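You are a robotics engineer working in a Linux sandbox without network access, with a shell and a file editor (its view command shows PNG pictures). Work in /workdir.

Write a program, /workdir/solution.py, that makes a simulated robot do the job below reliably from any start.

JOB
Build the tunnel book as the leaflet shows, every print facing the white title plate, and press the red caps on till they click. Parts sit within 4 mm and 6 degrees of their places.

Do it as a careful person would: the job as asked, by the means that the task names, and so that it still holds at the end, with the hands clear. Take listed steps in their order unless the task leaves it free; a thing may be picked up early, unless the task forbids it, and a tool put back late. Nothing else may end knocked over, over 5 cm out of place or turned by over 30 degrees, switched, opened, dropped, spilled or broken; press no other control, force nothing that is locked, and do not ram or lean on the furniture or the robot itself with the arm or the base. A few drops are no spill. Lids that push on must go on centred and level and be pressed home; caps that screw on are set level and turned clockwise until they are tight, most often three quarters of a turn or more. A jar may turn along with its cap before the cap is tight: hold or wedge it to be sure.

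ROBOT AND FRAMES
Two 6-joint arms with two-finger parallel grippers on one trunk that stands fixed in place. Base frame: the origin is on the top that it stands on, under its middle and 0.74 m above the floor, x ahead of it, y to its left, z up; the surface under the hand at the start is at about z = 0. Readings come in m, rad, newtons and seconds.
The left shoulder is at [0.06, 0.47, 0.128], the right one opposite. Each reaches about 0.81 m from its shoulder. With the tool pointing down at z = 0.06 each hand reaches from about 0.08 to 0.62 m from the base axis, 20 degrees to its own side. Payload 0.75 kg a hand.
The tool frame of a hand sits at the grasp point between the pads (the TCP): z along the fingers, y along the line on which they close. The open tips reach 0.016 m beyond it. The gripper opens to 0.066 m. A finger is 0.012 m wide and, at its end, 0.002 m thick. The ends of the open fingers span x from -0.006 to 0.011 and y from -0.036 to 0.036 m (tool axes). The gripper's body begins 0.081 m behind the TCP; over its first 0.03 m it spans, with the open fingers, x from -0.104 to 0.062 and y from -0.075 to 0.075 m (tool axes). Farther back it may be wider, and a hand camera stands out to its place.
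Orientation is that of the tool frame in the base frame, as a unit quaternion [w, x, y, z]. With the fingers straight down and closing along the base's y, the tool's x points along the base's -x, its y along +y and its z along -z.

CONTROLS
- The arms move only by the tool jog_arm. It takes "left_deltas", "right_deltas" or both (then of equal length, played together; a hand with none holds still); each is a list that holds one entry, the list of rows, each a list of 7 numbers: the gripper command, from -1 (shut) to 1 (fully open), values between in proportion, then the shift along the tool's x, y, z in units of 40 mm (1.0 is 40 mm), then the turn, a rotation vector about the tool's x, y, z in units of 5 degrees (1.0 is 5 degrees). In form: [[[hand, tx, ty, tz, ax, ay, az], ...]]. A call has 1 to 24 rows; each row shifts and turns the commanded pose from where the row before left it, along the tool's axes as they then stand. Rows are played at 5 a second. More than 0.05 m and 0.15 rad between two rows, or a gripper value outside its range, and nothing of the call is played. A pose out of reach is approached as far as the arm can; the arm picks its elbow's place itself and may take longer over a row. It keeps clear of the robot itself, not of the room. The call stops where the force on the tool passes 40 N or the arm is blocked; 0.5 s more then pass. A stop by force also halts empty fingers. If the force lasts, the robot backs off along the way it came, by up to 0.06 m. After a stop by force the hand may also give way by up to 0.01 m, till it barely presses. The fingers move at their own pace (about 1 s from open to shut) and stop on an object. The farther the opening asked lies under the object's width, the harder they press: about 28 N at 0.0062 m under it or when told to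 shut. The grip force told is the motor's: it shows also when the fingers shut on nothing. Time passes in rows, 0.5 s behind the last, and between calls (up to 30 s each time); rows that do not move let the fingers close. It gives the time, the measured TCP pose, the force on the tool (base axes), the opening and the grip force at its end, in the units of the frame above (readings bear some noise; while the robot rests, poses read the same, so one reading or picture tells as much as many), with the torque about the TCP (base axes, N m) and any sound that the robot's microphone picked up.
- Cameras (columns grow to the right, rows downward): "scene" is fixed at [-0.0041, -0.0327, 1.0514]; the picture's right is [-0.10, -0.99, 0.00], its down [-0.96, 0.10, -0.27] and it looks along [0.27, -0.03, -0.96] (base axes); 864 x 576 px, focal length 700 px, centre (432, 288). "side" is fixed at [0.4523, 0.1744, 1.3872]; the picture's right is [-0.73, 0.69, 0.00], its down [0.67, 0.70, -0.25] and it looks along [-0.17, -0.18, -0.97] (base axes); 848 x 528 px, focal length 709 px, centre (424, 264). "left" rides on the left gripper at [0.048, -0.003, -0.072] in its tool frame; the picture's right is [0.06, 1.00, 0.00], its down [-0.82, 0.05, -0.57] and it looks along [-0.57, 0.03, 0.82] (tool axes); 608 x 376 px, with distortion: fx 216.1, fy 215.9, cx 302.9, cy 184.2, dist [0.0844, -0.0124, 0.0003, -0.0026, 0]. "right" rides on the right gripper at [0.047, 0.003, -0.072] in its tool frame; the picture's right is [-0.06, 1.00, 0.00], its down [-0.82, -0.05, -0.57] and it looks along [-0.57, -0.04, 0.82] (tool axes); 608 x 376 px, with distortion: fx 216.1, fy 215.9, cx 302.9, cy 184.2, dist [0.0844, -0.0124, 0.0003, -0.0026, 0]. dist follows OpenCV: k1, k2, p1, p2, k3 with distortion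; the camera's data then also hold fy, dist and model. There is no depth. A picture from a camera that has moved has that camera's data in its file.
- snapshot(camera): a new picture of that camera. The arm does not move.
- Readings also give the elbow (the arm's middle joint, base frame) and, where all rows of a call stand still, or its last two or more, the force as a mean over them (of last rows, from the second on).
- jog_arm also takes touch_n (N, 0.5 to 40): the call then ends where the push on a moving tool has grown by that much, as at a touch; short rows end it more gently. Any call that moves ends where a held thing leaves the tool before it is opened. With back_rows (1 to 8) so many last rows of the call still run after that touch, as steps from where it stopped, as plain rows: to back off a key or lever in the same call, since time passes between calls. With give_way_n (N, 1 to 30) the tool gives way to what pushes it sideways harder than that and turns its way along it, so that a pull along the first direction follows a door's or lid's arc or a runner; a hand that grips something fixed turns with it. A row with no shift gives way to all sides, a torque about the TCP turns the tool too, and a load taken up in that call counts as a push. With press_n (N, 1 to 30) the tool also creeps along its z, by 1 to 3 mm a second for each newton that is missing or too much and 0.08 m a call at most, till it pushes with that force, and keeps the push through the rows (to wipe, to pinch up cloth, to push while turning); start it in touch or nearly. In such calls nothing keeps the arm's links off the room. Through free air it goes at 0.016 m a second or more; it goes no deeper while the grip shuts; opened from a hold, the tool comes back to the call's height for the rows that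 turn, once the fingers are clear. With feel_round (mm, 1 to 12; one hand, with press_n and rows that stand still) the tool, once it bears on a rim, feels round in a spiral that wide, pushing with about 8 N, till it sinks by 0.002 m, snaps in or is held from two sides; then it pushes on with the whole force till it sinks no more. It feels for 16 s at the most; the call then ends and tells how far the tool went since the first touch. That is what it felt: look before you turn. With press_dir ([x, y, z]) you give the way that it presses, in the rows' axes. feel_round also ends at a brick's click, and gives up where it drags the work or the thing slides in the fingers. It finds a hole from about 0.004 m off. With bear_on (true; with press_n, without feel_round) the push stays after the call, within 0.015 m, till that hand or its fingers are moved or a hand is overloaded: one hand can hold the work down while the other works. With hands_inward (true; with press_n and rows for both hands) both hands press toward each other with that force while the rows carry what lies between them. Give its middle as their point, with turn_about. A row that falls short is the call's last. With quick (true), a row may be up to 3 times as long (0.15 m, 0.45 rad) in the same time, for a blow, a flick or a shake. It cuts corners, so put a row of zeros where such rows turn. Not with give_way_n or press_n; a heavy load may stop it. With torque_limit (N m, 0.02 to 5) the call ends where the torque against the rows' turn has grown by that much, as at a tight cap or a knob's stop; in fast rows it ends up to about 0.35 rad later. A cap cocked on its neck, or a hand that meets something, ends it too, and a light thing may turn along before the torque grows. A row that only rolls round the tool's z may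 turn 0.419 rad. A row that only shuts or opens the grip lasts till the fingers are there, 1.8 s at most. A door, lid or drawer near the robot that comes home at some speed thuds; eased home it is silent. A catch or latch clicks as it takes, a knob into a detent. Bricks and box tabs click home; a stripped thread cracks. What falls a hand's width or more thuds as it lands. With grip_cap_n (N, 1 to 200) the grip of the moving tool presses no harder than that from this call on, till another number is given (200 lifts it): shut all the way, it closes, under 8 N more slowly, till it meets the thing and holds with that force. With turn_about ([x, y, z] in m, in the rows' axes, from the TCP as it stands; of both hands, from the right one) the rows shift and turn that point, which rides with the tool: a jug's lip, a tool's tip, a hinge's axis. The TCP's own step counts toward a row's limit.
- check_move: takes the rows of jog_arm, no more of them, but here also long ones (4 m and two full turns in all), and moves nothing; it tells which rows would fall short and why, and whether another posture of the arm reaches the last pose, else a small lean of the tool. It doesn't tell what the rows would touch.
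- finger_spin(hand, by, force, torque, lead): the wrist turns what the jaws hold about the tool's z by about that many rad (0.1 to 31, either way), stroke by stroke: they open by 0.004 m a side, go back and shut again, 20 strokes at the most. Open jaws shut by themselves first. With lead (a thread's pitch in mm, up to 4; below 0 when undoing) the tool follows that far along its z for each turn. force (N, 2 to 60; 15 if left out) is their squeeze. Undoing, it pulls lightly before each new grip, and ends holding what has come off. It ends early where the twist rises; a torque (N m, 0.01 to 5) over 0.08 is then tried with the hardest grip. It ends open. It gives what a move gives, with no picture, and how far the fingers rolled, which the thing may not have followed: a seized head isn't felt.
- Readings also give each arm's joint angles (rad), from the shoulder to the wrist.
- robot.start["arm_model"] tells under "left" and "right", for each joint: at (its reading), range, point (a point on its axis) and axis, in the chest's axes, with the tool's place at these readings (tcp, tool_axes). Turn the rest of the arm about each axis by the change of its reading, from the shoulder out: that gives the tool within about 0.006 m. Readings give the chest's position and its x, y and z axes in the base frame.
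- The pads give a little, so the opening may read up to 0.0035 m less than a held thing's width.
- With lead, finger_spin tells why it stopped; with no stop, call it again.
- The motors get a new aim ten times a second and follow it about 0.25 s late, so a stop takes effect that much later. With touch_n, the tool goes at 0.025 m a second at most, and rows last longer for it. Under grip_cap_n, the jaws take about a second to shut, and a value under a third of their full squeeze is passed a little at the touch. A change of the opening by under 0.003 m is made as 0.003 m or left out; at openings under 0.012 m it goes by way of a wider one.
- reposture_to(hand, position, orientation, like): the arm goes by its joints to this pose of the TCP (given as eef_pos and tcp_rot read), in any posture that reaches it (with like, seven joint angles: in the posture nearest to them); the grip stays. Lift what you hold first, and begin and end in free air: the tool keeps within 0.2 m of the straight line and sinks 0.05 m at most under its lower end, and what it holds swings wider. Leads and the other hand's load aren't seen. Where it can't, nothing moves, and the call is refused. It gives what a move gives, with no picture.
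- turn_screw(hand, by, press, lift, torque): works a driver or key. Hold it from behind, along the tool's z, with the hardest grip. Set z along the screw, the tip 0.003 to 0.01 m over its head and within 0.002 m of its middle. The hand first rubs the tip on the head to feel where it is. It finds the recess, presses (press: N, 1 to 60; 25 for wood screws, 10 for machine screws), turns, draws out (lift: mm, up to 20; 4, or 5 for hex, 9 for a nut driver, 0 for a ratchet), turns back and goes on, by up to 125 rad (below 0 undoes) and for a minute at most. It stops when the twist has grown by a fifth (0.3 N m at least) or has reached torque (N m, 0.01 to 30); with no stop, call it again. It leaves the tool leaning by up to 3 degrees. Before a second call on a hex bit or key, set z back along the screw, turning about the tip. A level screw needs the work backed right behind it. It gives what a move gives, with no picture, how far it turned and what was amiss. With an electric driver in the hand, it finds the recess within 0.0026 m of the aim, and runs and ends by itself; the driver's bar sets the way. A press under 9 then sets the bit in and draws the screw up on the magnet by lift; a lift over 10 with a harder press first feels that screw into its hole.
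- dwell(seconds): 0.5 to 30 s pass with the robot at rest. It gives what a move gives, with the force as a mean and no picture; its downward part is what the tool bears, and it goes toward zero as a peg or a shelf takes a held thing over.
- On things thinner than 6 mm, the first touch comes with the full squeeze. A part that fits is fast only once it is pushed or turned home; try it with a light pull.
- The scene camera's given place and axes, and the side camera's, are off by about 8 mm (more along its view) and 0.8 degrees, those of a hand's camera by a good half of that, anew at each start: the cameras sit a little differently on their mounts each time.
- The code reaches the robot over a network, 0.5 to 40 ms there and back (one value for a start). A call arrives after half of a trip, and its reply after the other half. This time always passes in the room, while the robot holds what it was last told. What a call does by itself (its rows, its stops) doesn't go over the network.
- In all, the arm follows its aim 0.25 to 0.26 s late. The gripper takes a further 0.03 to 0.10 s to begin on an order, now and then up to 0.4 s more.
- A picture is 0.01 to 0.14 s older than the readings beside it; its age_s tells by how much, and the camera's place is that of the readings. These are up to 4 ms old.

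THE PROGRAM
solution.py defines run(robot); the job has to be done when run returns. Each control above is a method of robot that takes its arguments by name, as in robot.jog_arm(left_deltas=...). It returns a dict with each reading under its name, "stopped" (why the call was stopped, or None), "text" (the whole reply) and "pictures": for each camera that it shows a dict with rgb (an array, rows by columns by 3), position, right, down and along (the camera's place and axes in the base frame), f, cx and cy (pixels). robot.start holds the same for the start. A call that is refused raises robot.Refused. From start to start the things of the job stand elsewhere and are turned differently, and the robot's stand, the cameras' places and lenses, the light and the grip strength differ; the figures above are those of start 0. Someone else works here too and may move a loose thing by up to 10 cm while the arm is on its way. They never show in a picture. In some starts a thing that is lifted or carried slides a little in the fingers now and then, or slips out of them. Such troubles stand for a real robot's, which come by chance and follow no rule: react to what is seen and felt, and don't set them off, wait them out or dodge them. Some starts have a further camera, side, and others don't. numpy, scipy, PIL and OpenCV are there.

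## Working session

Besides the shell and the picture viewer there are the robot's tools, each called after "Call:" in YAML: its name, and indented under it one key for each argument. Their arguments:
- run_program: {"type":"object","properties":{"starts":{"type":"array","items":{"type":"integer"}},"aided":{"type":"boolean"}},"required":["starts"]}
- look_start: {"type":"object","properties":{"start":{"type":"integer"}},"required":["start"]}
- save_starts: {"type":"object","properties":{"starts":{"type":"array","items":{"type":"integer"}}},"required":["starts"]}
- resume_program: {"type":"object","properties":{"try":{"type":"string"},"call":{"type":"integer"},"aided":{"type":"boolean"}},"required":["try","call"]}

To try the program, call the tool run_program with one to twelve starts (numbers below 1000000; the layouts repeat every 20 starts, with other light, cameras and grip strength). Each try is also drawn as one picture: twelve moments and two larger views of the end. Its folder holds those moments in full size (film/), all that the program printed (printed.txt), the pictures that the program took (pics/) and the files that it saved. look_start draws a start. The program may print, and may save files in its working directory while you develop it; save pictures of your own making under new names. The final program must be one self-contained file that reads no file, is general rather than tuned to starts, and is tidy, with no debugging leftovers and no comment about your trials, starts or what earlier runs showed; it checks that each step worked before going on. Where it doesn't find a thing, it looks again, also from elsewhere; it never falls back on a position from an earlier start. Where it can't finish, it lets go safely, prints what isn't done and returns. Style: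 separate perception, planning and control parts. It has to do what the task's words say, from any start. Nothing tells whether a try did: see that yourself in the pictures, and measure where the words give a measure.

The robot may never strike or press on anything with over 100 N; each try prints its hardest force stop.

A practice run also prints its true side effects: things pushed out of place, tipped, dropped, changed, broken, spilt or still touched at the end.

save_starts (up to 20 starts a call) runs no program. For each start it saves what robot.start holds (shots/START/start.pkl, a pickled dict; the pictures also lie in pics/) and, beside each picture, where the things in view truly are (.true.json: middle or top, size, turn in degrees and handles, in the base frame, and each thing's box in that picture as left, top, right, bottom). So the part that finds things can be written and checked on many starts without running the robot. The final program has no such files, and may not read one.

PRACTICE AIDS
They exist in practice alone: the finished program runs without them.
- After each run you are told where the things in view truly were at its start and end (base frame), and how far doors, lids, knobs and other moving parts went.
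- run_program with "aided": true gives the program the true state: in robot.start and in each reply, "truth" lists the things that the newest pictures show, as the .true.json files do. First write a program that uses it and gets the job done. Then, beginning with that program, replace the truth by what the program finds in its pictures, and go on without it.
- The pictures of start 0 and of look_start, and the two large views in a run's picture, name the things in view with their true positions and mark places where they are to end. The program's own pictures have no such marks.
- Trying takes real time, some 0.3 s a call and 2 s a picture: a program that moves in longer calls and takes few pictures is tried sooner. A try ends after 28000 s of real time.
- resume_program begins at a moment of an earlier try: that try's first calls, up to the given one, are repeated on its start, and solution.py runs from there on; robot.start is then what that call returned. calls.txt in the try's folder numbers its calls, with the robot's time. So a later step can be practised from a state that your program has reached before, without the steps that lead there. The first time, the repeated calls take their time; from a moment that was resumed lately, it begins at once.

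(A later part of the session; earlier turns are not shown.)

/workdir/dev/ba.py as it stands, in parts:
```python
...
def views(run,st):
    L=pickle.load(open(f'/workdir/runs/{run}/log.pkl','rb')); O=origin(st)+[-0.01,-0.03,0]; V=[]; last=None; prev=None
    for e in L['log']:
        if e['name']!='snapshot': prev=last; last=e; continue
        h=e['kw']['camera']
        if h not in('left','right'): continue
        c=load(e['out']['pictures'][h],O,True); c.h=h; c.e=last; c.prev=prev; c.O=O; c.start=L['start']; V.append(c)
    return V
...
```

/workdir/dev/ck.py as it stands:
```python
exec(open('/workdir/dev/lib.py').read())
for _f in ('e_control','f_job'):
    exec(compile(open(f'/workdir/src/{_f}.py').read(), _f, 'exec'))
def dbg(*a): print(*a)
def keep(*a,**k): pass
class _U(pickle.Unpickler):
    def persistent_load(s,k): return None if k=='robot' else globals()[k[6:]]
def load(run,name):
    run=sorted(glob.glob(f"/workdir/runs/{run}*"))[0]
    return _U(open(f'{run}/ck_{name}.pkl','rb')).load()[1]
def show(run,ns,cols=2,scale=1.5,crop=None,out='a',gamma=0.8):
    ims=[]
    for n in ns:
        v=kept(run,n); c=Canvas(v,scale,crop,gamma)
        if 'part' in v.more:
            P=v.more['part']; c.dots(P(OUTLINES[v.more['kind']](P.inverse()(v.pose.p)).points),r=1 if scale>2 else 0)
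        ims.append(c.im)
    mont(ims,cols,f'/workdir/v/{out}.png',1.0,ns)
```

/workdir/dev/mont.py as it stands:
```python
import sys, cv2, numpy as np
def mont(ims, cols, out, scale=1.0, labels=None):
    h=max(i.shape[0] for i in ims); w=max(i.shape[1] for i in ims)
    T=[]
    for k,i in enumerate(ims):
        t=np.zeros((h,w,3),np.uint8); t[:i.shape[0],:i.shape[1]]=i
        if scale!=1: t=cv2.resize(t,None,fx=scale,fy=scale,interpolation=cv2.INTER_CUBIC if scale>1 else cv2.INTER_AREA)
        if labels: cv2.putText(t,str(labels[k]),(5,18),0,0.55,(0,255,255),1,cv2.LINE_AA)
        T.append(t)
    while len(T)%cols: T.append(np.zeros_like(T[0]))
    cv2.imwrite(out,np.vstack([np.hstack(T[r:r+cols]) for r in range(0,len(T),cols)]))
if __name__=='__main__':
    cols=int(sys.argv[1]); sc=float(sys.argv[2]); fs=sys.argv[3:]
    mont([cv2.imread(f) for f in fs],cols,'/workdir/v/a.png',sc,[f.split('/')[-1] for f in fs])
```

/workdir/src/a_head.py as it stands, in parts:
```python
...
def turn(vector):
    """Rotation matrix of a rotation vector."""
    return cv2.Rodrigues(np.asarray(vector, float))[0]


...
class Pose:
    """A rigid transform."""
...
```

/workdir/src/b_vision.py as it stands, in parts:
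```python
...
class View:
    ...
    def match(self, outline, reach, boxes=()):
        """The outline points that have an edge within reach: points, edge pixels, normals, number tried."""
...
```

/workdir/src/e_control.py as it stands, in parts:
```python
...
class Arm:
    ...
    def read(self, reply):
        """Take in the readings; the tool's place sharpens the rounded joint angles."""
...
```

View /workdir/v/a.png

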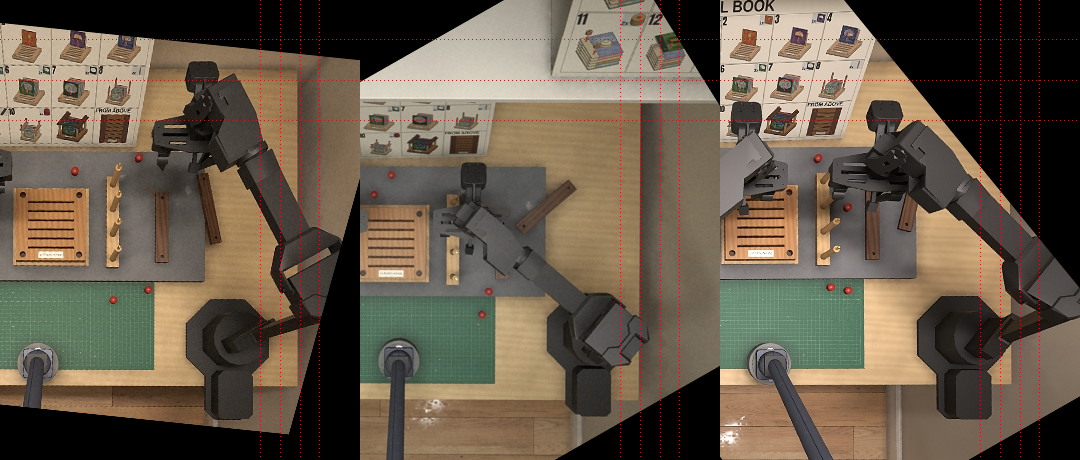

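```bash
cd /workdir && grep -B16 -A1 -m1 "TROUBLE" runs/028_start7/dbg.txt | cut -c1-170; echo; sed -n '/^\[33[0-9] /,/^\[372 /p' runs/028_start2/dbg.txt | grep -v -E "CHECKPOINT|settled" | cut -c1-150 | head -48
```

```text
[93 159s]     settled 2 [-0.3  0.1 -0.1]
[94 160s]   gripped 16.80
[96 162s]   go right [-185.  -159.9   58.9] 14
[98 167s]   in hand 26 26 [  0.3   0.   -0.6 -10.9  -1.4  -1.1] at [-183.7 -162.4   49. ]
[99 168s]     settled 0 [ 0.8 -0.3 -1.1]
[103 173s]   go right [-186.3 -186.3   49.1] 13
[105 177s] inspect cap [-185.  -151.7    9.7] -> [-185.5 -160.6    8.6] [0. 1. 0.] 33 48
[105 177s] allot cap [-100.    85.    85.  -100.  -100.    85.    85.  -100.    34.6   85.    85.  -100.    74.4   85.    85.  -100. ]
[105 177s] shift left cap [-185.5 -160.6    8.6] [-185.  -151.6    2.2] [ 0.  -0.2  1. ] 0.85
[107 186s]   go left [-185.5 -144.9   57.8] 18
[109 190s]   before cap 32 48 [-0.8 -1.6 -1.1 -4.7  0.  -1.5]
[110 191s]     settled 0 [1.  0.6 1.1]
[111 193s]     settled 0 [-0.  1. -0.]
[112 194s]   gripped 16.80
[114 196s]   go left [-186.1 -145.4   59.3] 24
[117 203s]   in hand 23 29 [ -0.3   3.2   0.3 146.8  28.2  -0.5] at [-186.  -145.2   38.6]
[117 203s] TROUBLE the left arm has no way there
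[117 203s] CHECKPOINT t117 117

[331 448s]   go right [ 73.  -71.7 109.6] 23
[333 453s]   in hand 65 79 [-0.7  2.6  0.  30.4 10.4  1.6] at [ 72.2 -65.9  68.8]
[335 455s]   in hand 60 81 [-0.2  0.5 -0.7 14.   2.9 -2.2] at [ 70.2 -67.   55.7]
[335 455s]   hole 30 30 [ 0.4 -2.2  0.1]
[338 460s]   dragged [ 0.7 -0.7  0. ] [ 1.5 -2.  -0.9]
[339 461s]   upright [ 3.2  1.  -2.3]
[342 481s]   felt [ -1.7  10.8 -10.2]
[343 482s]   lowered [ -1.2   9.9 -10.3]
[344 484s] TROUBLE a pillar didn't enter its hole
[344 484s] STEP 15 pillar 3 1
[344 484s]   go right [ 73.3 -72.7 110.7] 10
[346 486s]   in hand 66 85 [-0.   1.4  0.2  0.4 -5.  -3. ] at [ 69.1 -65.8  66.9]
[348 488s]   in hand 61 98 [  0.   -0.6   0.3 -46.3  -6.5  10.7] at [ 70.8 -66.9  54.5]
[348 488s]   hole 30 30 [ 0.8 -1.8  0.1]
[351 494s]   dragged [ 0.7 -0.7  0. ] [ 2.3 -2.3 -1.3]
[352 495s]   upright [ 3.2 -0.1 -3. ]
[353 497s]   lowered [ 3.3  2.4 -3.3]
[354 498s] TROUBLE a pillar didn't enter its hole
[354 498s] STEP 15 pillar 3 2
[354 498s]   go right [ 73.8 -75.6 109.8] 10
[356 501s]   in hand 68 91 [ 0.2 -1.5  0.2 -7.4  1.8  1.7] at [ 71.1 -69.8  66.3]
[358 503s]   in hand 67 99 [-0.5  3.6 -2.3 39.1  3.  -9.6] at [ 71.4 -63.8  52.3]
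[358 503s]   hole 30 30 [ 1.1 -2.1  0.1]
[361 508s]   dragged [ 0.7 -0.7  0. ] [ 2.8 -4.4 -2.9]
[362 510s]   upright [ 3.5 -1.8 -5.8]
[363 511s]   lowered [ 3.3  1.  -6. ]
[364 513s] TROUBLE a pillar didn't enter its hole
[364 513s] STEP 15 pillar 3 3
[364 513s]   go right [ 73.6 -75.7 112.7] 10
[366 516s]   in hand 70 89 [  0.7  -5.    4.3 -78.  -12.4   4.7] at [ 72.8 -71.8  70.6]
[368 518s]   in hand 68 90 [  0.4  -1.5   0.9 -40.3  -7.4   7.6] at [ 72.3 -68.7  56.6]
[368 518s]   hole 29 30 [ 1.2 -2.4  0.1]
[371 523s]   dragged [ 0.7 -0.7  0. ] [-2.   2.  -1.2]
[372 525s]   upright [ -0.4   1.1 -12.3]
```

```bash
cd /workdir && cat dev/lib.py | head -60 && cat > dev/t_s.py <<'E'
exec(open('/workdir/dev/ck.py').read())
show('028_start2',[333,335,348,358],2,2.2,(130,20,480,260))
E
python3 dev/t_s.py
```

```text
import pickle, json, sys, os, glob, time
sys.path.insert(0,'/workdir/dev')
from mont import mont
for _f in ('a_head','b_vision','c_parts','d_plan'):
    exec(compile(open(f'/workdir/src/{_f}.py').read(), _f, 'exec'))
np.set_printoptions(precision=2, suppress=True, linewidth=200)
def load_pic(path):
    d=json.load(open(path.replace('.png','.json'))); d['rgb']=cv2.imread(path)[...,::-1].copy(); return d
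def pic_pose(d):
    return Pose(d['position'], nearest_rotation(np.array([d['right'],d['down'],d['along']]).T))
class Canvas:
    def __init__(s, view, scale=2, crop=None, gamma=1.0):
        s.v=view; s.k=scale; h,w=view.rgb.shape[:2]; s.c=crop or (0,0,w,h)
        x0,y0,x1,y1=s.c
        im=view.rgb[y0:y1,x0:x1,::-1]
        if gamma!=1: im=(255*(im/255.)**gamma).astype(np.uint8)
        s.im=cv2.resize(im,None,fx=scale,fy=scale,interpolation=cv2.INTER_CUBIC)
    def px(s,p): return (np.asarray(p)-s.c[:2]+0.5)*s.k-0.5
    def dots(s,P,col=(0,255,0),r=1,pix=False):
        for u in s.px(P if pix else s.v.project(P)): 
            if np.abs(u).max()<1e4: cv2.circle(s.im,tuple(int(round(x)) for x in u),r,col,-1)
    def seg(s,a,b,col=(0,255,0)):
        P=s.px(s.v.project(np.linspace(a,b,8)))
        cv2.polylines(s.im,[np.clip(P,-5000,5000).round().astype(np.int32)],False,col,1,cv2.LINE_AA)
    def corners(s,C,col=(0,255,0)):
        for i in range(8):
            for b in (1,2,4):
                if not i&b: s.seg(C[i],C[i|b],col)
    def box(s,pose,low,high,col=(0,255,0)):
        s.corners(pose(np.array([(x,y,z) for x in (low[0],high[0]) for y in (low[1],high[1]) for z in (low[2],high[2])])),col)
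    def save(s,n='a'): cv2.imwrite(f'/workdir/v/{n}.png',s.im)
_V={}
def kept(run,n):
    run=sorted(glob.glob(f"/workdir/runs/{run}*"))[0]
    if run not in _V: _V[run]=pickle.load(open(run+'/views.pkl','rb'))
    d=_V[run][n]
    v=View(dict(rgb=cv2.imread(run+'/im/%04d.png'%n)[...,::-1].copy(),f=d['focal'][0],fy=d['focal'][1],cx=d['centre'][0],cy=d['centre'][1],dist=d['lens']),Pose(d['p'],d['R']))
    v.more={k:(Pose(*x) if isinstance(x,tuple) and len(x)==2 and np.shape(x[1])==(3,3) else x) for k,x in d.items()}
    return v
def ring(c,r,n=40,R=np.eye(3)):
    a=np.arange(n)*2*np.pi/n; return np.asarray(c)+np.c_[np.cos(a),np.sin(a),0*a]*r@R.T
```

View /workdir/v/a.png

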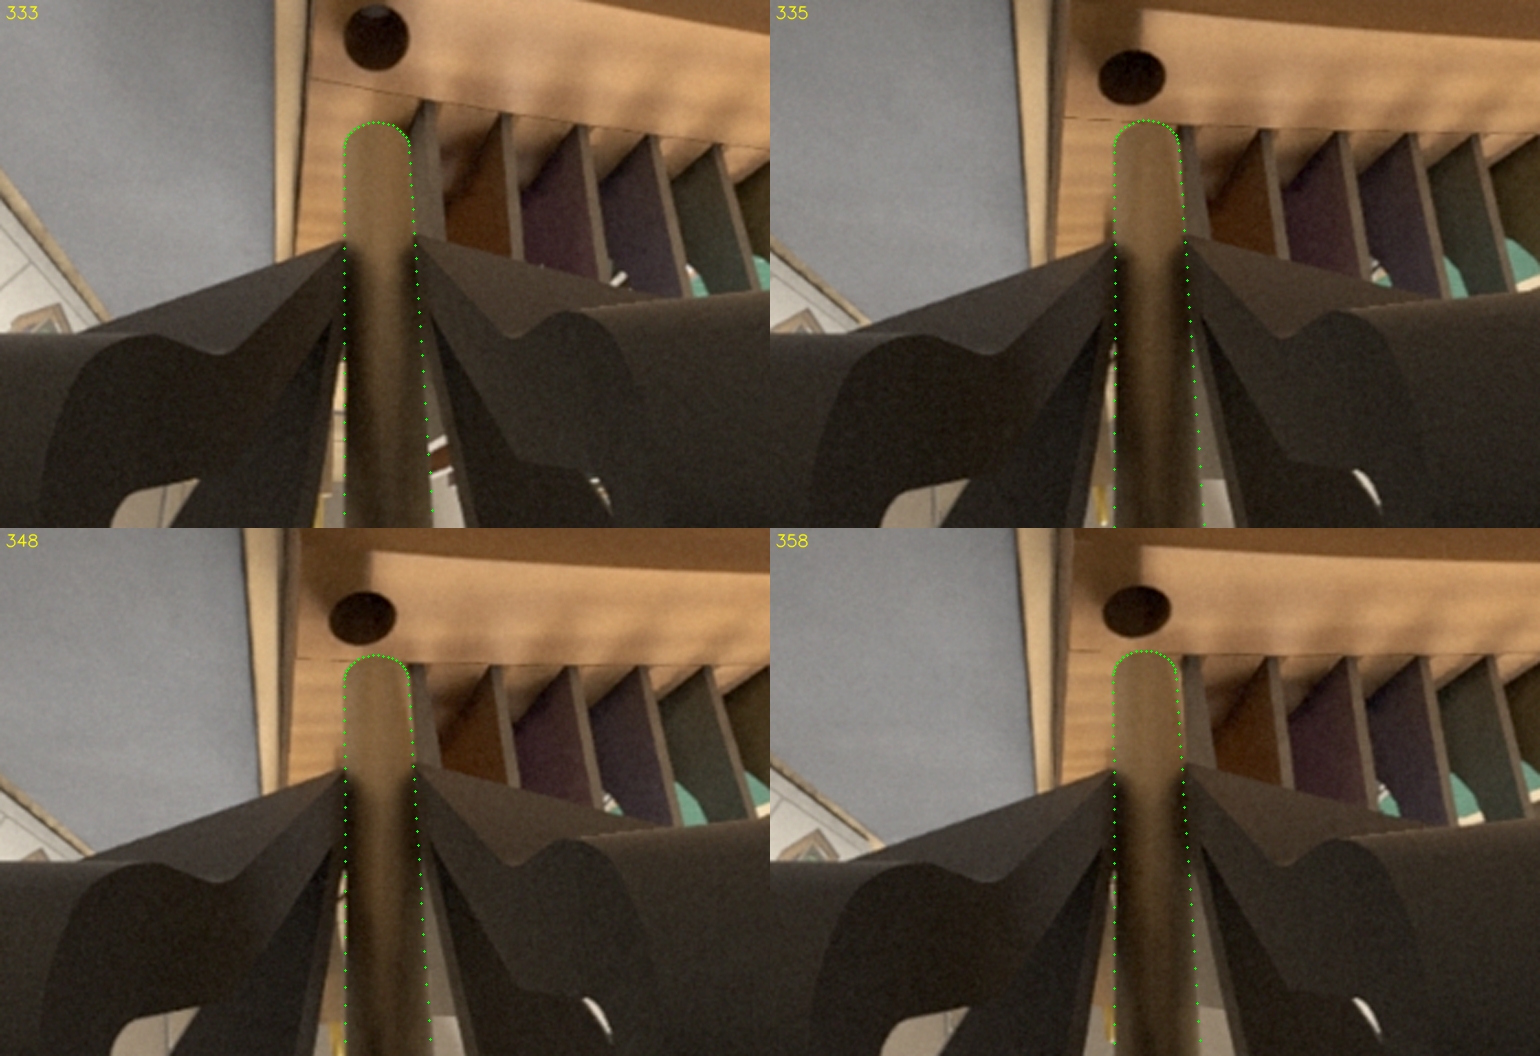

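```bash
cd /workdir && python3 - <<'E'
import pickle
L=pickle.load(open('runs/028_start2/log.pkl','rb'))['log']
for n in (333,335):
    T=L[n-1]['out']['truth']
    for t in T:
        if t['name']=='pillar' and abs(t['centre'][1]+0.15)<0.03 and t['centre'][0]>0.38: print(n,t)
print([t['name'] for t in T])
E
grep -E "in hand|before pillar|hole|upright|lowered|dragged|felt" runs/028_start[2358]/dbg.txt | awk -F'[][]' '{split($2,a," "); if (a[1]>270 && a[1]<400) print}' | grep -E "before|upright|hand" | cut -c10-140 | sed 's/dbg.txt://' | head -70
```

```text
333 {'name': 'pillar', 'centre': [0.407, -0.149, 0.132], 'size': [0.014, 0.014, 0.123], 'yaw': 165.0, 'tilt': 1, 'foot_top_z': [0.07, 0.193]}
335 {'name': 'pillar', 'centre': [0.413, -0.158, 0.118], 'size': [0.014, 0.014, 0.123], 'yaw': 166.0, 'tilt': 11, 'foot_top_z': [0.056, 0.18]}
['black scene card', 'green scene card', 'teal scene card', 'blue scene card', 'purple scene card', 'orange scene card', 'pillar', 'pillar', 'pillar', 'pillar', 'top rail', 'top rail', 'red end cap', 'red end cap', 'red end cap', 'red end cap']
start2/[277 366s]   before pillar 90 94 [ 0.1 -2.7 -0.4 -5.5  3.3 -0.1]
start2/[286 380s]   in hand 61 64 [-0.2 -1.4  0.8 -7.3 10.  -5.6] at [74.9 67.3 73.3]
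start2/[288 381s]   in hand 60 64 [ 0.1  0.4  0.2  9.1 -2.2 -1.3] at [70.1 68.9 57.2]
start2/[293 388s]   upright [ -0.6   0.8 -16.8]
start2/[301 406s]   before pillar 74 82 [ 0.3 -0.   0.2  2.2 -1.9 -0.4]
start2/[310 421s]   in hand 66 83 [  0.9  -0.5  -0.1  -6.1 -10.3  -2.2] at [-73.3  70.8  72.6]
start2/[312 423s]   in hand 71 84 [ 0.1 -0.   0.   0.4  0.9 -0.2] at [-71.2  67.8  56.8]
start2/[318 431s]   upright [  0.6   0.2 -11.4]
start2/[325 441s]   before pillar 79 87 [ 0.   0.5 -0.5 -0.9  1.1  0.4]
start2/[333 453s]   in hand 65 79 [-0.7  2.6  0.  30.4 10.4  1.6] at [ 72.2 -65.9  68.8]
start2/[335 455s]   in hand 60 81 [-0.2  0.5 -0.7 14.   2.9 -2.2] at [ 70.2 -67.   55.7]
start2/[339 461s]   upright [ 3.2  1.  -2.3]
start2/[346 486s]   in hand 66 85 [-0.   1.4  0.2  0.4 -5.  -3. ] at [ 69.1 -65.8  66.9]
start2/[348 488s]   in hand 61 98 [  0.   -0.6   0.3 -46.3  -6.5  10.7] at [ 70.8 -66.9  54.5]
start2/[352 495s]   upright [ 3.2 -0.1 -3. ]
start2/[356 501s]   in hand 68 91 [ 0.2 -1.5  0.2 -7.4  1.8  1.7] at [ 71.1 -69.8  66.3]
start2/[358 503s]   in hand 67 99 [-0.5  3.6 -2.3 39.1  3.  -9.6] at [ 71.4 -63.8  52.3]
start2/[362 510s]   upright [ 3.5 -1.8 -5.8]
start2/[366 516s]   in hand 70 89 [  0.7  -5.    4.3 -78.  -12.4   4.7] at [ 72.8 -71.8  70.6]
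start2/[368 518s]   in hand 68 90 [  0.4  -1.5   0.9 -40.3  -7.4   7.6] at [ 72.3 -68.7  56.6]
start2/[372 525s]   upright [ -0.4   1.1 -12.3]
start2/[379 536s]   before pillar 81 94 [ 0.3  0.7  0.4  1.2 -0.4  0.1]
start2/[388 548s]   in hand 71 97 [ 1.4  2.2 -0.4 20.1 -5.9  3.6] at [-71.5 -64.   66.3]
start2/[390 550s]   in hand 69 89 [-0.6 -0.3  0.4  0.7  2.5  1.4] at [-70.6 -71.2  53.1]
start2/[394 556s]   upright [  0.1   1.1 -10.9]
start3/[271 372s]   before pillar 98 100 [ 0.4  1.2  0.2  3.4 -2.8  0.5]
start3/[279 385s]   in hand 62 62 [0.1 0.8 0.8 2.7 0.3 0.9] at [-185.7 -144.6   38.9]
start3/[289 409s]   before pillar 92 98 [ 0.4 -4.4 -0.3  0.2  0.5 -0.3]
start3/[301 425s]   in hand 59 63 [-0.   0.   0.7  2.5  6.1 -4.3] at [75.8 69.7 67.2]
start3/[303 427s]   in hand 58 63 [ 0.3  0.7  0.5  6.6 -2.5 -0.1] at [70.  67.1 55.6]
start3/[307 433s]   upright [  0.7   1.4 -13.9]
start3/[315 451s]   before pillar 87 94 [ 0.6  0.7  0.4 -0.  -2.7  0.5]
start3/[326 466s]   in hand 63 63 [ 1.   0.3  0.6  1.9 -2.2  1. ] at [-72.9  70.5  71.9]
start3/[328 468s]   in hand 61 62 [ 0.1 -0.   0.   0.   0.9 -0. ] at [-71.8  65.8  55.5]
start3/[332 474s]   upright [  1.4  -1.3 -15.8]
start3/[339 485s]   before pillar 98 100 [ 1.   0.6  0.  -1.6 -1.6  0. ]
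start3/[352 501s]   in hand 44 59 [-0.3  0.6 -0.8 30.   5.2 -1.4] at [ 74.2 -69.5  68.4]
start3/[354 503s]   in hand 51 56 [ 0.8 -1.4  3.3 -3.3 -1.8 -0.3] at [ 72.1 -68.6  59.4]
start3/[359 510s]   upright [  0.9  -1.4 -14.4]
start3/[366 520s]   before pillar 97 101 [ 0.6  1.3  0.5  2.  -2.5  0. ]
start3/[377 532s]   in hand 59 63 [ 0.3  0.9  0.5 -1.5  2.3  0.7] at [-70.6 -67.   71.1]
start3/[379 534s]   in hand 57 63 [ 0.2  0.3 -0.1  8.1 -5.   1.7] at [-71.1 -68.7  55.5]
start3/[383 540s]   upright [  0.5   0.3 -10.6]
start5/[272 412s]   in hand 74 84 [  0.1  -0.6   0.9 -11.5  -4.9   2.9] at [-54.    0.9  57.7]
start5/[279 419s]   in hand 63 72 [ 0.1  1.9  0.3 18.6 -1.3  6.3] at [-55.4   0.7  37.2]
start5/[290 436s]   before pillar 81 91 [ 0.2  0.8  0.   6.5 -3.  -0.2]
start5/[298 450s]   in hand 64 64 [ 0.1  1.3 -0.2  3.8 -0.4  0.2] at [-189.9  172.1   47.1]
start5/[309 476s]   before pillar 93 102 [ 1.  -0.8 -0.5 -2.2  2.   0.2]
start5/[319 490s]   in hand 76 94 [-0.1 -0.1  1.9  8.5  4.  -4.5] at [69.5 66.7 75.6]
start5/[321 492s]   in hand 78 92 [-0.2 -0.3 -0.1 -8.3  1.7  1.5] at [70.  65.1 57.2]
start5/[326 499s]   upright [  1.2   1.7 -11.7]
start5/[334 516s]   before pillar 87 93 [ 0.1  0.3 -0.   0.9 -3.8  0.1]
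start5/[343 530s]   in hand 61 63 [  2.1   0.2   0.4  -0.7 -20.2  -0.7] at [-69.9  67.8  71.5]
start5/[345 532s]   in hand 61 63 [ 0.4  0.  -0.2 -0.1 -6.   0.3] at [-69.8  68.3  59.6]
start5/[350 538s]   upright [  0.7  -1.  -13.2]
start5/[357 549s]   before pillar 78 89 [ 0.3  0.4 -0.5  1.2 -2.6 -0.1]
start5/[369 564s]   in hand 59 64 [-0.8  0.3  1.6  3.8 13.   7.6] at [ 76.1 -69.8  70.4]
start5/[371 565s]   in hand 54 63 [ 0.4 -1.1  0.9 -1.9 -2.5 -1.6] at [ 70.5 -68.9  55.8]
start5/[376 572s]   upright [  0.6  -0.6 -12.3]
start5/[383 582s]   before pillar 81 93 [ 0.7  0.6 -0.6 -0.9 -5.   0.2]
start5/[395 595s]   in hand 61 64 [ 0.6  1.7  1.3 16.8 -2.3  4.8] at [-73.1 -64.8  66.3]
start5/[397 597s]   in hand 61 65 [ 0.2  0.4 -0.5  9.4 -4.2  2.3] at [-70.2 -69.8  53.7]
start8/[274 377s]   in hand 71 90 [-1.   4.   1.1 42.2 10.7  0.2] at [-55.2   1.   33.2]
start8/[284 394s]   before pillar 84 88 [ 1.   0.4 -0.1  4.4 -4.9 -0.2]
start8/[295 408s]   in hand 60 60 [ 0.2  0.3 -0.1 -1.4 -3.  -2.2] at [-224.8 -151.7   41.1]
start8/[305 434s]   before pillar 82 104 [ 0.2 -4.2  0.3  1.3 -2.4  0. ]
start8/[314 447s]   in hand 68 81 [ -0.6  -1.9  -0.2 -18.7  10.6  -3.8] at [72.2 68.9 67.4]
start8/[316 449s]   in hand 67 86 [-0.3 -0.7 -0.7 -6.9  1.4  1.4] at [69.4 66.9 55.3]
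start8/[320 455s]   upright [-0.1 -2.7 -5.8]
start8/[328 473s]   before pillar 77 84 [ 0.5 -0.7 -0.  -1.2 -4.9 -0.5]
```

```bash
cd /workdir && cat > dev/t_pil.py <<'E'
exec(open('/workdir/dev/ck.py').read())
import re
def origin(k):
    k%=20
    return np.array([0.335-0.05*(k in (4,10,14,16)), -0.03+(-0.05 if k in (2,15) else 0 if k in (0,10,19) else 0.05),0])
for run in sys.argv[1:]:
    k=int(run.split('start')[1]); d=pickle.load(open(f'/workdir/runs/{run}/log.pkl','rb')); L=d['log']
    V=pickle.load(open(f'/workdir/runs/{run}/views.pkl','rb'))
    txt=open(f'/workdir/runs/{run}/dbg.txt').read()
    for n,v in sorted(V.items()):
        if v.get('kind')!='pillar': continue
        m=re.search(r'\[%d \d+s\]\s+(in hand|before pillar|standing pillar) (\d+) (\d+) \[([^\]]*)\]'%n,txt)
        if not m: continue
        P=Pose(*v['part']); step=np.array(m[4].split(),float)/1e3
        prior=Pose(P.p-step[:3],turn(-step[3:])@P.R)
        T=[t for t in L[n-1-d['base']]['out']['truth'] if t['name']=='pillar']
        c=P(Z*0.0615); t=min(T,key=lambda t:np.linalg.norm(np.array(t['centre'])-origin(k)-c)); tc=np.array(t['centre'])-origin(k)
        tilt=lambda P:np.degrees(np.arccos(P.R[2,2]))
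        print(run[-6:],n,m[1][:6],'fit',np.round((c-tc)*1e3,1),'prior',np.round((prior(Z*0.0615)-tc)*1e3,1),'tilt fit %.1f prior %.1f true %d'%(tilt(P),tilt(prior),t.get('tilt',0)))
E
python3 dev/t_pil.py 028_start2 028_start3 028_start8 | grep -v standi
```

```text
start2 256 before fit [ 0.5  0.4 -0.6] prior [-0.   0.  -0.5] tilt fit 0.4 prior 0.0 true 0
start2 267 in han fit [0.3 2.1 0.4] prior [0.3 1.8 0.6] tilt fit 1.0 prior 0.6 true 1
start2 277 before fit [ 1.3 -0.5 -0.4] prior [1.  1.8 0. ] tilt fit 0.4 prior 0.0 true 1
start2 286 in han fit [0.6 0.4 0.8] prior [ 0.2  1.3 -0. ] tilt fit 1.0 prior 1.0 true 1
start2 288 in han fit [ 0.6 -0.1  1.5] prior [0.6 0.  1.2] tilt fit 11.1 prior 11.5 true 11
start2 301 before fit [ 0.2 -0.1 -0.3] prior [-0.  -0.  -0.5] tilt fit 0.2 prior 0.0 true 0
start2 310 in han fit [-0.8  0.9  1.1] prior [-1.1  1.   1.2] tilt fit 0.9 prior 1.2 true 1
start2 312 in han fit [-0.4  1.   1.1] prior [-0.5  1.1  1.1] tilt fit 11.2 prior 11.3 true 12
start2 325 before fit [ 0.1  0.5 -1. ] prior [ 0.  -0.  -0.5] tilt fit 0.1 prior 0.0 true 0
start2 333 in han fit [ 0.4  1.2 -1.7] prior [ 0.5  0.5 -1.7] tilt fit 1.7 prior 0.4 true 1
start2 335 in han fit [ 0.4  0.9 -2.2] prior [ 0.4  1.3 -1.3] tilt fit 12.2 prior 11.5 true 11
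start2 346 in han fit [-0.2  1.4 -3.6] prior [ 0.1  0.1 -3.8] tilt fit 0.3 prior 0.2 true 2
start2 348 in han fit [-0.9  4.5 -2.9] prior [-0.6  2.2 -3.6] tilt fit 10.0 prior 12.1 true 11
start2 356 in han fit [-0.5  1.6 -3.2] prior [-0.8  2.6 -3.4] tilt fit 0.5 prior 0.3 true 2
start2 358 in han fit [-0.2  3.4 -6. ] prior [ 0.2  2.2 -3.2] tilt fit 13.6 prior 11.8 true 10
start2 366 in han fit [-0.   0.9 -2.1] prior [ 0.1  1.1 -6.2] tilt fit 4.5 prior 0.1 true 5
start2 368 in han fit [ 0.3  2.4 -0.8] prior [ 0.3  1.4 -2.1] tilt fit 9.9 prior 11.8 true 11
start2 379 before fit [ 0.3  0.7 -0.1] prior [-0.   0.  -0.5] tilt fit 0.1 prior 0.0 true 0
start2 388 in han fit [ 1.1  1.6 -0.2] prior [0.1 0.7 0.2] tilt fit 1.3 prior 0.1 true 1
start2 390 in han fit [0.2 1.1 0.4] prior [ 0.7  1.5 -0.1] tilt fit 11.8 prior 11.9 true 12
start2 410 in han fit [ 3.   4.3 -0.6] prior [ 4.3  4.3 -2.3] tilt fit 4.5 prior 5.2 true 0
start2 412 in han fit [ 0.4  0.8 -0.4] prior [ 0.3  0.8 -0.4] tilt fit 0.7 prior 0.7 true 0
start2 414 in han fit [ 0.6  0.5 -0.5] prior [ 1.   0.2 -0.3] tilt fit 0.7 prior 0.5 true 0
start2 422 in han fit [ 0.1  0.7 -0.4] prior [ 0.3  1.3 -0.8] tilt fit 0.8 prior 1.4 true 0
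start2 424 in han fit [ 0.5  0.1 -0.5] prior [ 0.9  0.  -0.6] tilt fit 0.9 prior 0.7 true 0
start3 271 before fit [ 0.2  1.  -0.3] prior [-0.   0.  -0.5] tilt fit 0.3 prior 0.0 true 0
start3 279 in han fit [0.7 2.  1.4] prior [0.6 1.4 0.6] tilt fit 0.7 prior 0.8 true 1
start3 289 before fit [ 0.5 -1.3 -0.3] prior [ 0.   3.1 -0. ] tilt fit 0.0 prior 0.0 true 0
start3 301 in han fit [ 0.4 -0.9  1.6] prior [ 0.  -0.8  0.9] tilt fit 0.7 prior 0.8 true 1
start3 303 in han fit [1.1 0.1 2.9] prior [ 1.  -0.2  2.3] tilt fit 11.4 prior 11.7 true 12
start3 315 before fit [ 0.5  0.7 -0.1] prior [ 0.  -0.  -0.5] tilt fit 0.2 prior 0.0 true 0
start3 326 in han fit [ 0.4 -0.3  0.4] prior [-0.4 -0.4 -0.2] tilt fit 0.8 prior 0.7 true 1
start3 328 in han fit [ 0.8 -0.1  0.8] prior [ 0.7 -0.1  0.8] tilt fit 11.3 prior 11.4 true 12
start3 339 before fit [ 0.9  0.7 -0.5] prior [-0.   0.  -0.5] tilt fit 0.1 prior 0.0 true 0
start3 352 in han fit [-0.4  0.6 -1.1] prior [-0.4  1.8 -0.3] tilt fit 1.8 prior 0.8 true 2
start3 354 in han fit [ 0.5 -0.9  1.6] prior [-0.2  0.3 -1.7] tilt fit 11.8 prior 12.0 true 13
start3 366 before fit [ 0.4  1.2 -0. ] prior [-0.  -0.  -0.5] tilt fit 0.2 prior 0.0 true 0
start3 377 in han fit [0.3 1.9 0.6] prior [-0.2  0.9  0.1] tilt fit 0.2 prior 0.4 true 0
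start3 379 in han fit [0.6 1.1 0.7] prior [0.7 1.3 0.9] tilt fit 11.5 prior 11.5 true 12
start8 284 before fit [ 0.7  0.1 -0.6] prior [-0.  -0.  -0.5] tilt fit 0.4 prior 0.0 true 0
start8 295 in han fit [-0.8  1.3  0.6] prior [-0.8  0.9  0.7] tilt fit 0.0 prior 0.2 true 1
start8 305 before fit [-0.9 -1.4  0.3] prior [-1.   2.9  0. ] tilt fit 0.2 prior 0.0 true 0
start8 314 in han fit [-0.2 -0.8 -0.1] prior [-0.2 -0.   0.1] tilt fit 1.4 prior 0.2 true 1
start8 316 in han fit [-1.2 -1.  -0.6] prior [-0.9 -0.7  0.1] tilt fit 12.3 prior 12.0 true 11
start8 328 before fit [ 0.2 -0.6 -0.5] prior [-0.   0.  -0.5] tilt fit 0.3 prior 0.0 true 0
start8 340 in han fit [ 0.8  1.3 -3.6] prior [-0.7  1.3 -1.1] tilt fit 2.8 prior 1.0 true 1
start8 342 in han fit [ 1.5  0.4 -2.8] prior [ 1.2  0.4 -2.7] tilt fit 11.7 prior 11.8 true 10
start8 350 in han fit [-0.2  0.8 -0.9] prior [-1.9  0.6 -3.5] tilt fit 7.3 prior 0.3 true 8
start8 352 in han fit [ 0.7  0.7 -1.2] prior [-0.8  0.8 -1.1] tilt fit 10.9 prior 12.0 true 12
start8 369 before fit [-0.  -0.4 -0.8] prior [-0.  -0.1 -0.5] tilt fit 0.3 prior 0.0 true 0
start8 384 in han fit [ 0.9 -0.5 -0.2] prior [ 1.2 -0.5 -1.3] tilt fit 1.4 prior 0.6 true 1
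start8 386 in han fit [ 0.6 -1.   0.5] prior [ 0.3 -0.3 -0.2] tilt fit 11.6 prior 11.7 true 12
start8 397 before fit [-0.1  0.2 -0.7] prior [-0.  -0.  -0.5] tilt fit 0.1 prior 0.0 true 0
start8 405 in han fit [-0.1  1.   0.1] prior [-0.4 -0.  -0.8] tilt fit 0.6 prior 0.1 true 1
start8 407 in han fit [-0.4  0.9  0.5] prior [-0.1  1.2  0.1] tilt fit 11.8 prior 11.8 true 12
```

```bash
cd /workdir && grep -h -E "standing|rail lies|cap sits" runs/02[678]*/dbg.txt | sed 's/^\[[^]]*\] *//' | python3 -c "
import sys,re,numpy as np,collections
D=collections.defaultdict(list)
for l in sys.stdin:
    m=re.match(r'(\w+ \w+) (\d+) (\d+) \[([^\]]*)\]',l); k=m[1]
    k='card' if k.startswith('standing') and 'pillar' not in k else k
    D[k].append([int(m[2]),int(m[3]),int(m[2])/max(1,int(m[3]))]+list(map(float,m[4].split())))
np.set_printoptions(precision=2,suppress=True,linewidth=200)
for k,v in D.items():
    v=np.array(v); print(k,len(v)); print(' min',v.min(0)); print(' med',np.median(v,0)); print(' max',v.max(0))
"; grep -h -E "in hand" runs/02[78]*/dbg.txt | awk '$6<50' | cut -c1-110 | head -30
```

```text
rail lies 3
 min [64.   69.    0.89 -0.5  -0.5  -0.4  -0.4  -4.6  -1.9 ]
 med [66.   73.    0.93  0.   -0.2  -0.4  -0.2  -2.    1.  ]
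 max [70.   74.    0.96  0.3   0.9   0.3   0.7   3.4   1.4 ]
cap sits 6
 min [47.   48.    0.98 -1.   -0.7   0.   -3.8  -2.2  -1.1 ]
 med [48.   48.    1.   -0.15  0.05  0.75 -0.1   0.1   0.15]
 max [48.  48.   1.   0.1  0.7  0.9  1.   1.4  0.3]
card 32
 min [ 30.    41.     0.73  -1.    -0.5    0.1  -32.7  -51.3  -20.  ]
 med [44.   48.    0.94 -0.15  0.5   0.7  -2.6   1.   -3.65]
 max [48.  49.   1.   0.5  1.6  2.1  9.7 50.9  8.5]
standing pillar 16
 min [57.   73.    0.78 -0.7  -0.6  -0.3  -8.3  -8.8  -0.1 ]
 med [82.5  94.    0.91  0.1   0.    0.6   1.05 -0.9   0.  ]
 max [101.   104.     0.97   0.7    0.9    1.7   10.7   31.1    0.2 ]
[479 706s]   in hand 31 31 [ 0.   0.1  1.  12.8 -3.4 -0.4] at [ 65.8  46.3 175.2]
[489 716s]   in hand 31 31 [ 0.   0.2 -0.  16.7 -4.9 -1.4] at [ 67.7  48.4 159.5]
[515 756s]   in hand 30 30 [-0.1 -0.1  0.8 -4.6 10.9 -0.4] at [-92.7  58.3 170.5]
[537 785s]   in hand 21 30 [ -0.1  -0.1   0.7 -14.6 -41.1   0.1] at [ 48.4 -64.3 173.7]
[560 815s]   in hand 25 28 [ -0.    0.3  -0.2 -10.7   4.1  -0.1] at [-62.6 -50.7 172.2]
[105 191s]   in hand 26 27 [-0.1  0.7  0.1 34.  -5.   0.2] at [-188.6  128.2   43.5]
[127 236s]   in hand 33 33 [ 0.5  0.7  0.9 42.9 -2.  -3. ] at [-223.6  132.    42.3]
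[105 192s]   in hand 30 31 [ -0.4  -0.2  -0.4 -38.8  24.6  -1. ] at [-225.9 -149.2   42.8]
[98 167s]   in hand 26 26 [  0.3   0.   -0.6 -10.9  -1.4  -1.1] at [-183.7 -162.4   49. ]
[117 203s]   in hand 23 29 [ -0.3   3.2   0.3 146.8  28.2  -0.5] at [-186.  -145.2   38.6]
[110 195s]   in hand 30 30 [ -0.1  -0.2  -0.1 -23.7   5.   -0.3] at [-186.1 -152.6   42.6]
```

```bash
cd /workdir && python3 - <<'E'
import pickle,glob,collections,re
C=collections.Counter()
for f in glob.glob('runs/02[678]*/log.pkl')+glob.glob('runs/03*/log.pkl'):
    for e in pickle.load(open(f,'rb'))['log']:
        if 'out' in e and e['name']!='snapshot':
            for l in e['out']['text'].split('\n'):
                if not re.match(r'(left_|right_|chest|time|(left|right) joints allow)',l): C[re.sub(r'-?\d+(\.\d+)?','#',l)[:150]]+=1
for k,v in C.most_common(): print(v,k)
E
cp -r src /tmp/src_before_rework
```

```text
48 stops so far: #, the hardest at # N
6 hardest press of base, trunk or arm so far: # N
6 stops so far: #
5 heard: snap
5 stopped in row # (right hand): the force on the tool passed its limit at # N (the readings are from after the stop); the commanded pose is now the mea
4 the right upper arm leant on something, up to # N
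2 stopped in row # (right hand): the arm was blocked (upper arm on something outside); the commanded pose is now the measured one
2 the right tool went since the first touch: [#, #, #]
2 stopped in row # (right hand): it sank and bears again, or is held from two sides; the commanded pose is now the measured one
1 heard: pop
```

```bash
cd /workdir && python3 - <<'E'
import pickle,glob,collections,re
for f in sorted(glob.glob('runs/02[678]*/log.pkl')+glob.glob('runs/03*/log.pkl')):
    d=pickle.load(open(f,'rb'))
    for n,e in enumerate(d['log']):
        if 'out' in e and e['name']!='snapshot' and (e['out']['stopped'] or 'pop' in e['out']['text']):
            print(f[5:16],n+1+d['base'],str(e['out']['stopped'])[:100],e['out']['right_eef_pos'],e['out']['right_elbow'])
E
grep -h -A3 "TROUBLE" runs/028_start6/dbg.txt runs/028_start0/dbg.txt | grep -v CHECK | cut -c1-150 | head -24
```

```text
026_start1/ 487 stopped in row 2 (right hand): the force on the tool passed its limit at 60 N (the readings are from [0.3998, 0.0779, 0.1573] [0.202, -0.2722, 0.3139]
026_start1/ 498 None [0.4037, 0.0893, 0.163] [0.203, -0.2731, 0.313]
026_start1/ 504 stopped in row 2 (right hand): the force on the tool passed its limit at 42 N (the readings are from [0.4032, 0.0798, 0.1577] [0.2009, -0.2751, 0.3159]
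026_start1/ 514 stopped in row 2 (right hand): the force on the tool passed its limit at 46 N (the readings are from [0.3949, 0.0857, 0.1567] [0.19, -0.295, 0.3428]
026_start1/ 525 stopped in row 2 (right hand): the force on the tool passed its limit at 49 N (the readings are from [0.3994, 0.0823, 0.156] [0.1899, -0.2999, 0.347]
026_start1/ 541 stopped in row 2 (right hand): the force on the tool passed its limit at 49 N (the readings are from [0.403, 0.0846, 0.1701] [0.1871, -0.3062, 0.3529]
028_start2/ 341 stopped in row 10 (right hand): it sank and bears again, or is held from two sides; the commanded po [0.4142, -0.1472, 0.0886] [0.2119, -0.3911, 0.382]
028_start4/ 78 stopped in row 17 (right hand): the arm was blocked (upper arm on something outside); the commanded  [0.2267, -0.1497, 0.3404] [0.016, -0.5662, 0.415]
028_start6/ 346 stopped in row 16 (right hand): the arm was blocked (upper arm on something outside); the commanded  [0.1164, -0.1697, 0.2136] [0.0299, -0.5679, 0.416]
028_start8/ 361 stopped in row 10 (right hand): it sank and bears again, or is held from two sides; the commanded po [0.2559, 0.097, 0.0787] [0.0849, -0.2049, 0.2789]
[159 258s] TROUBLE the purple card didn't enter its slot
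[159 258s] STEP 8 the purple card 1
[159 258s]   go left [ 33.1  -5.6 159.2] 3
--
[168 264s] TROUBLE the purple card didn't enter its slot
[168 264s] STEP 8 the purple card 2
[168 264s]   go left [ 33.2  -5.1 160.3] 3
--
[183 276s] TROUBLE the purple card didn't enter its slot
[183 276s] STEP 8 the purple card 3
[183 276s]   go left [ 33.1  -5.4 161.6] 5
--
[192 283s] TROUBLE the purple card didn't enter its slot
[192 283s] STEP 8 the purple card 4
[192 283s]   go left [ 33.2  -4.9 160.1] 3
--
[230 320s] TROUBLE the blue card didn't enter its slot
[230 320s] STEP 9 the blue card 1
[230 320s]   go left [ 11.3  -4.9 159.2] 3
--
[238 326s] TROUBLE the blue card didn't enter its slot
[238 326s] STEP 9 the blue card 2
[238 326s]   go left [ 11.3  -4.8 159. ] 3
--
```

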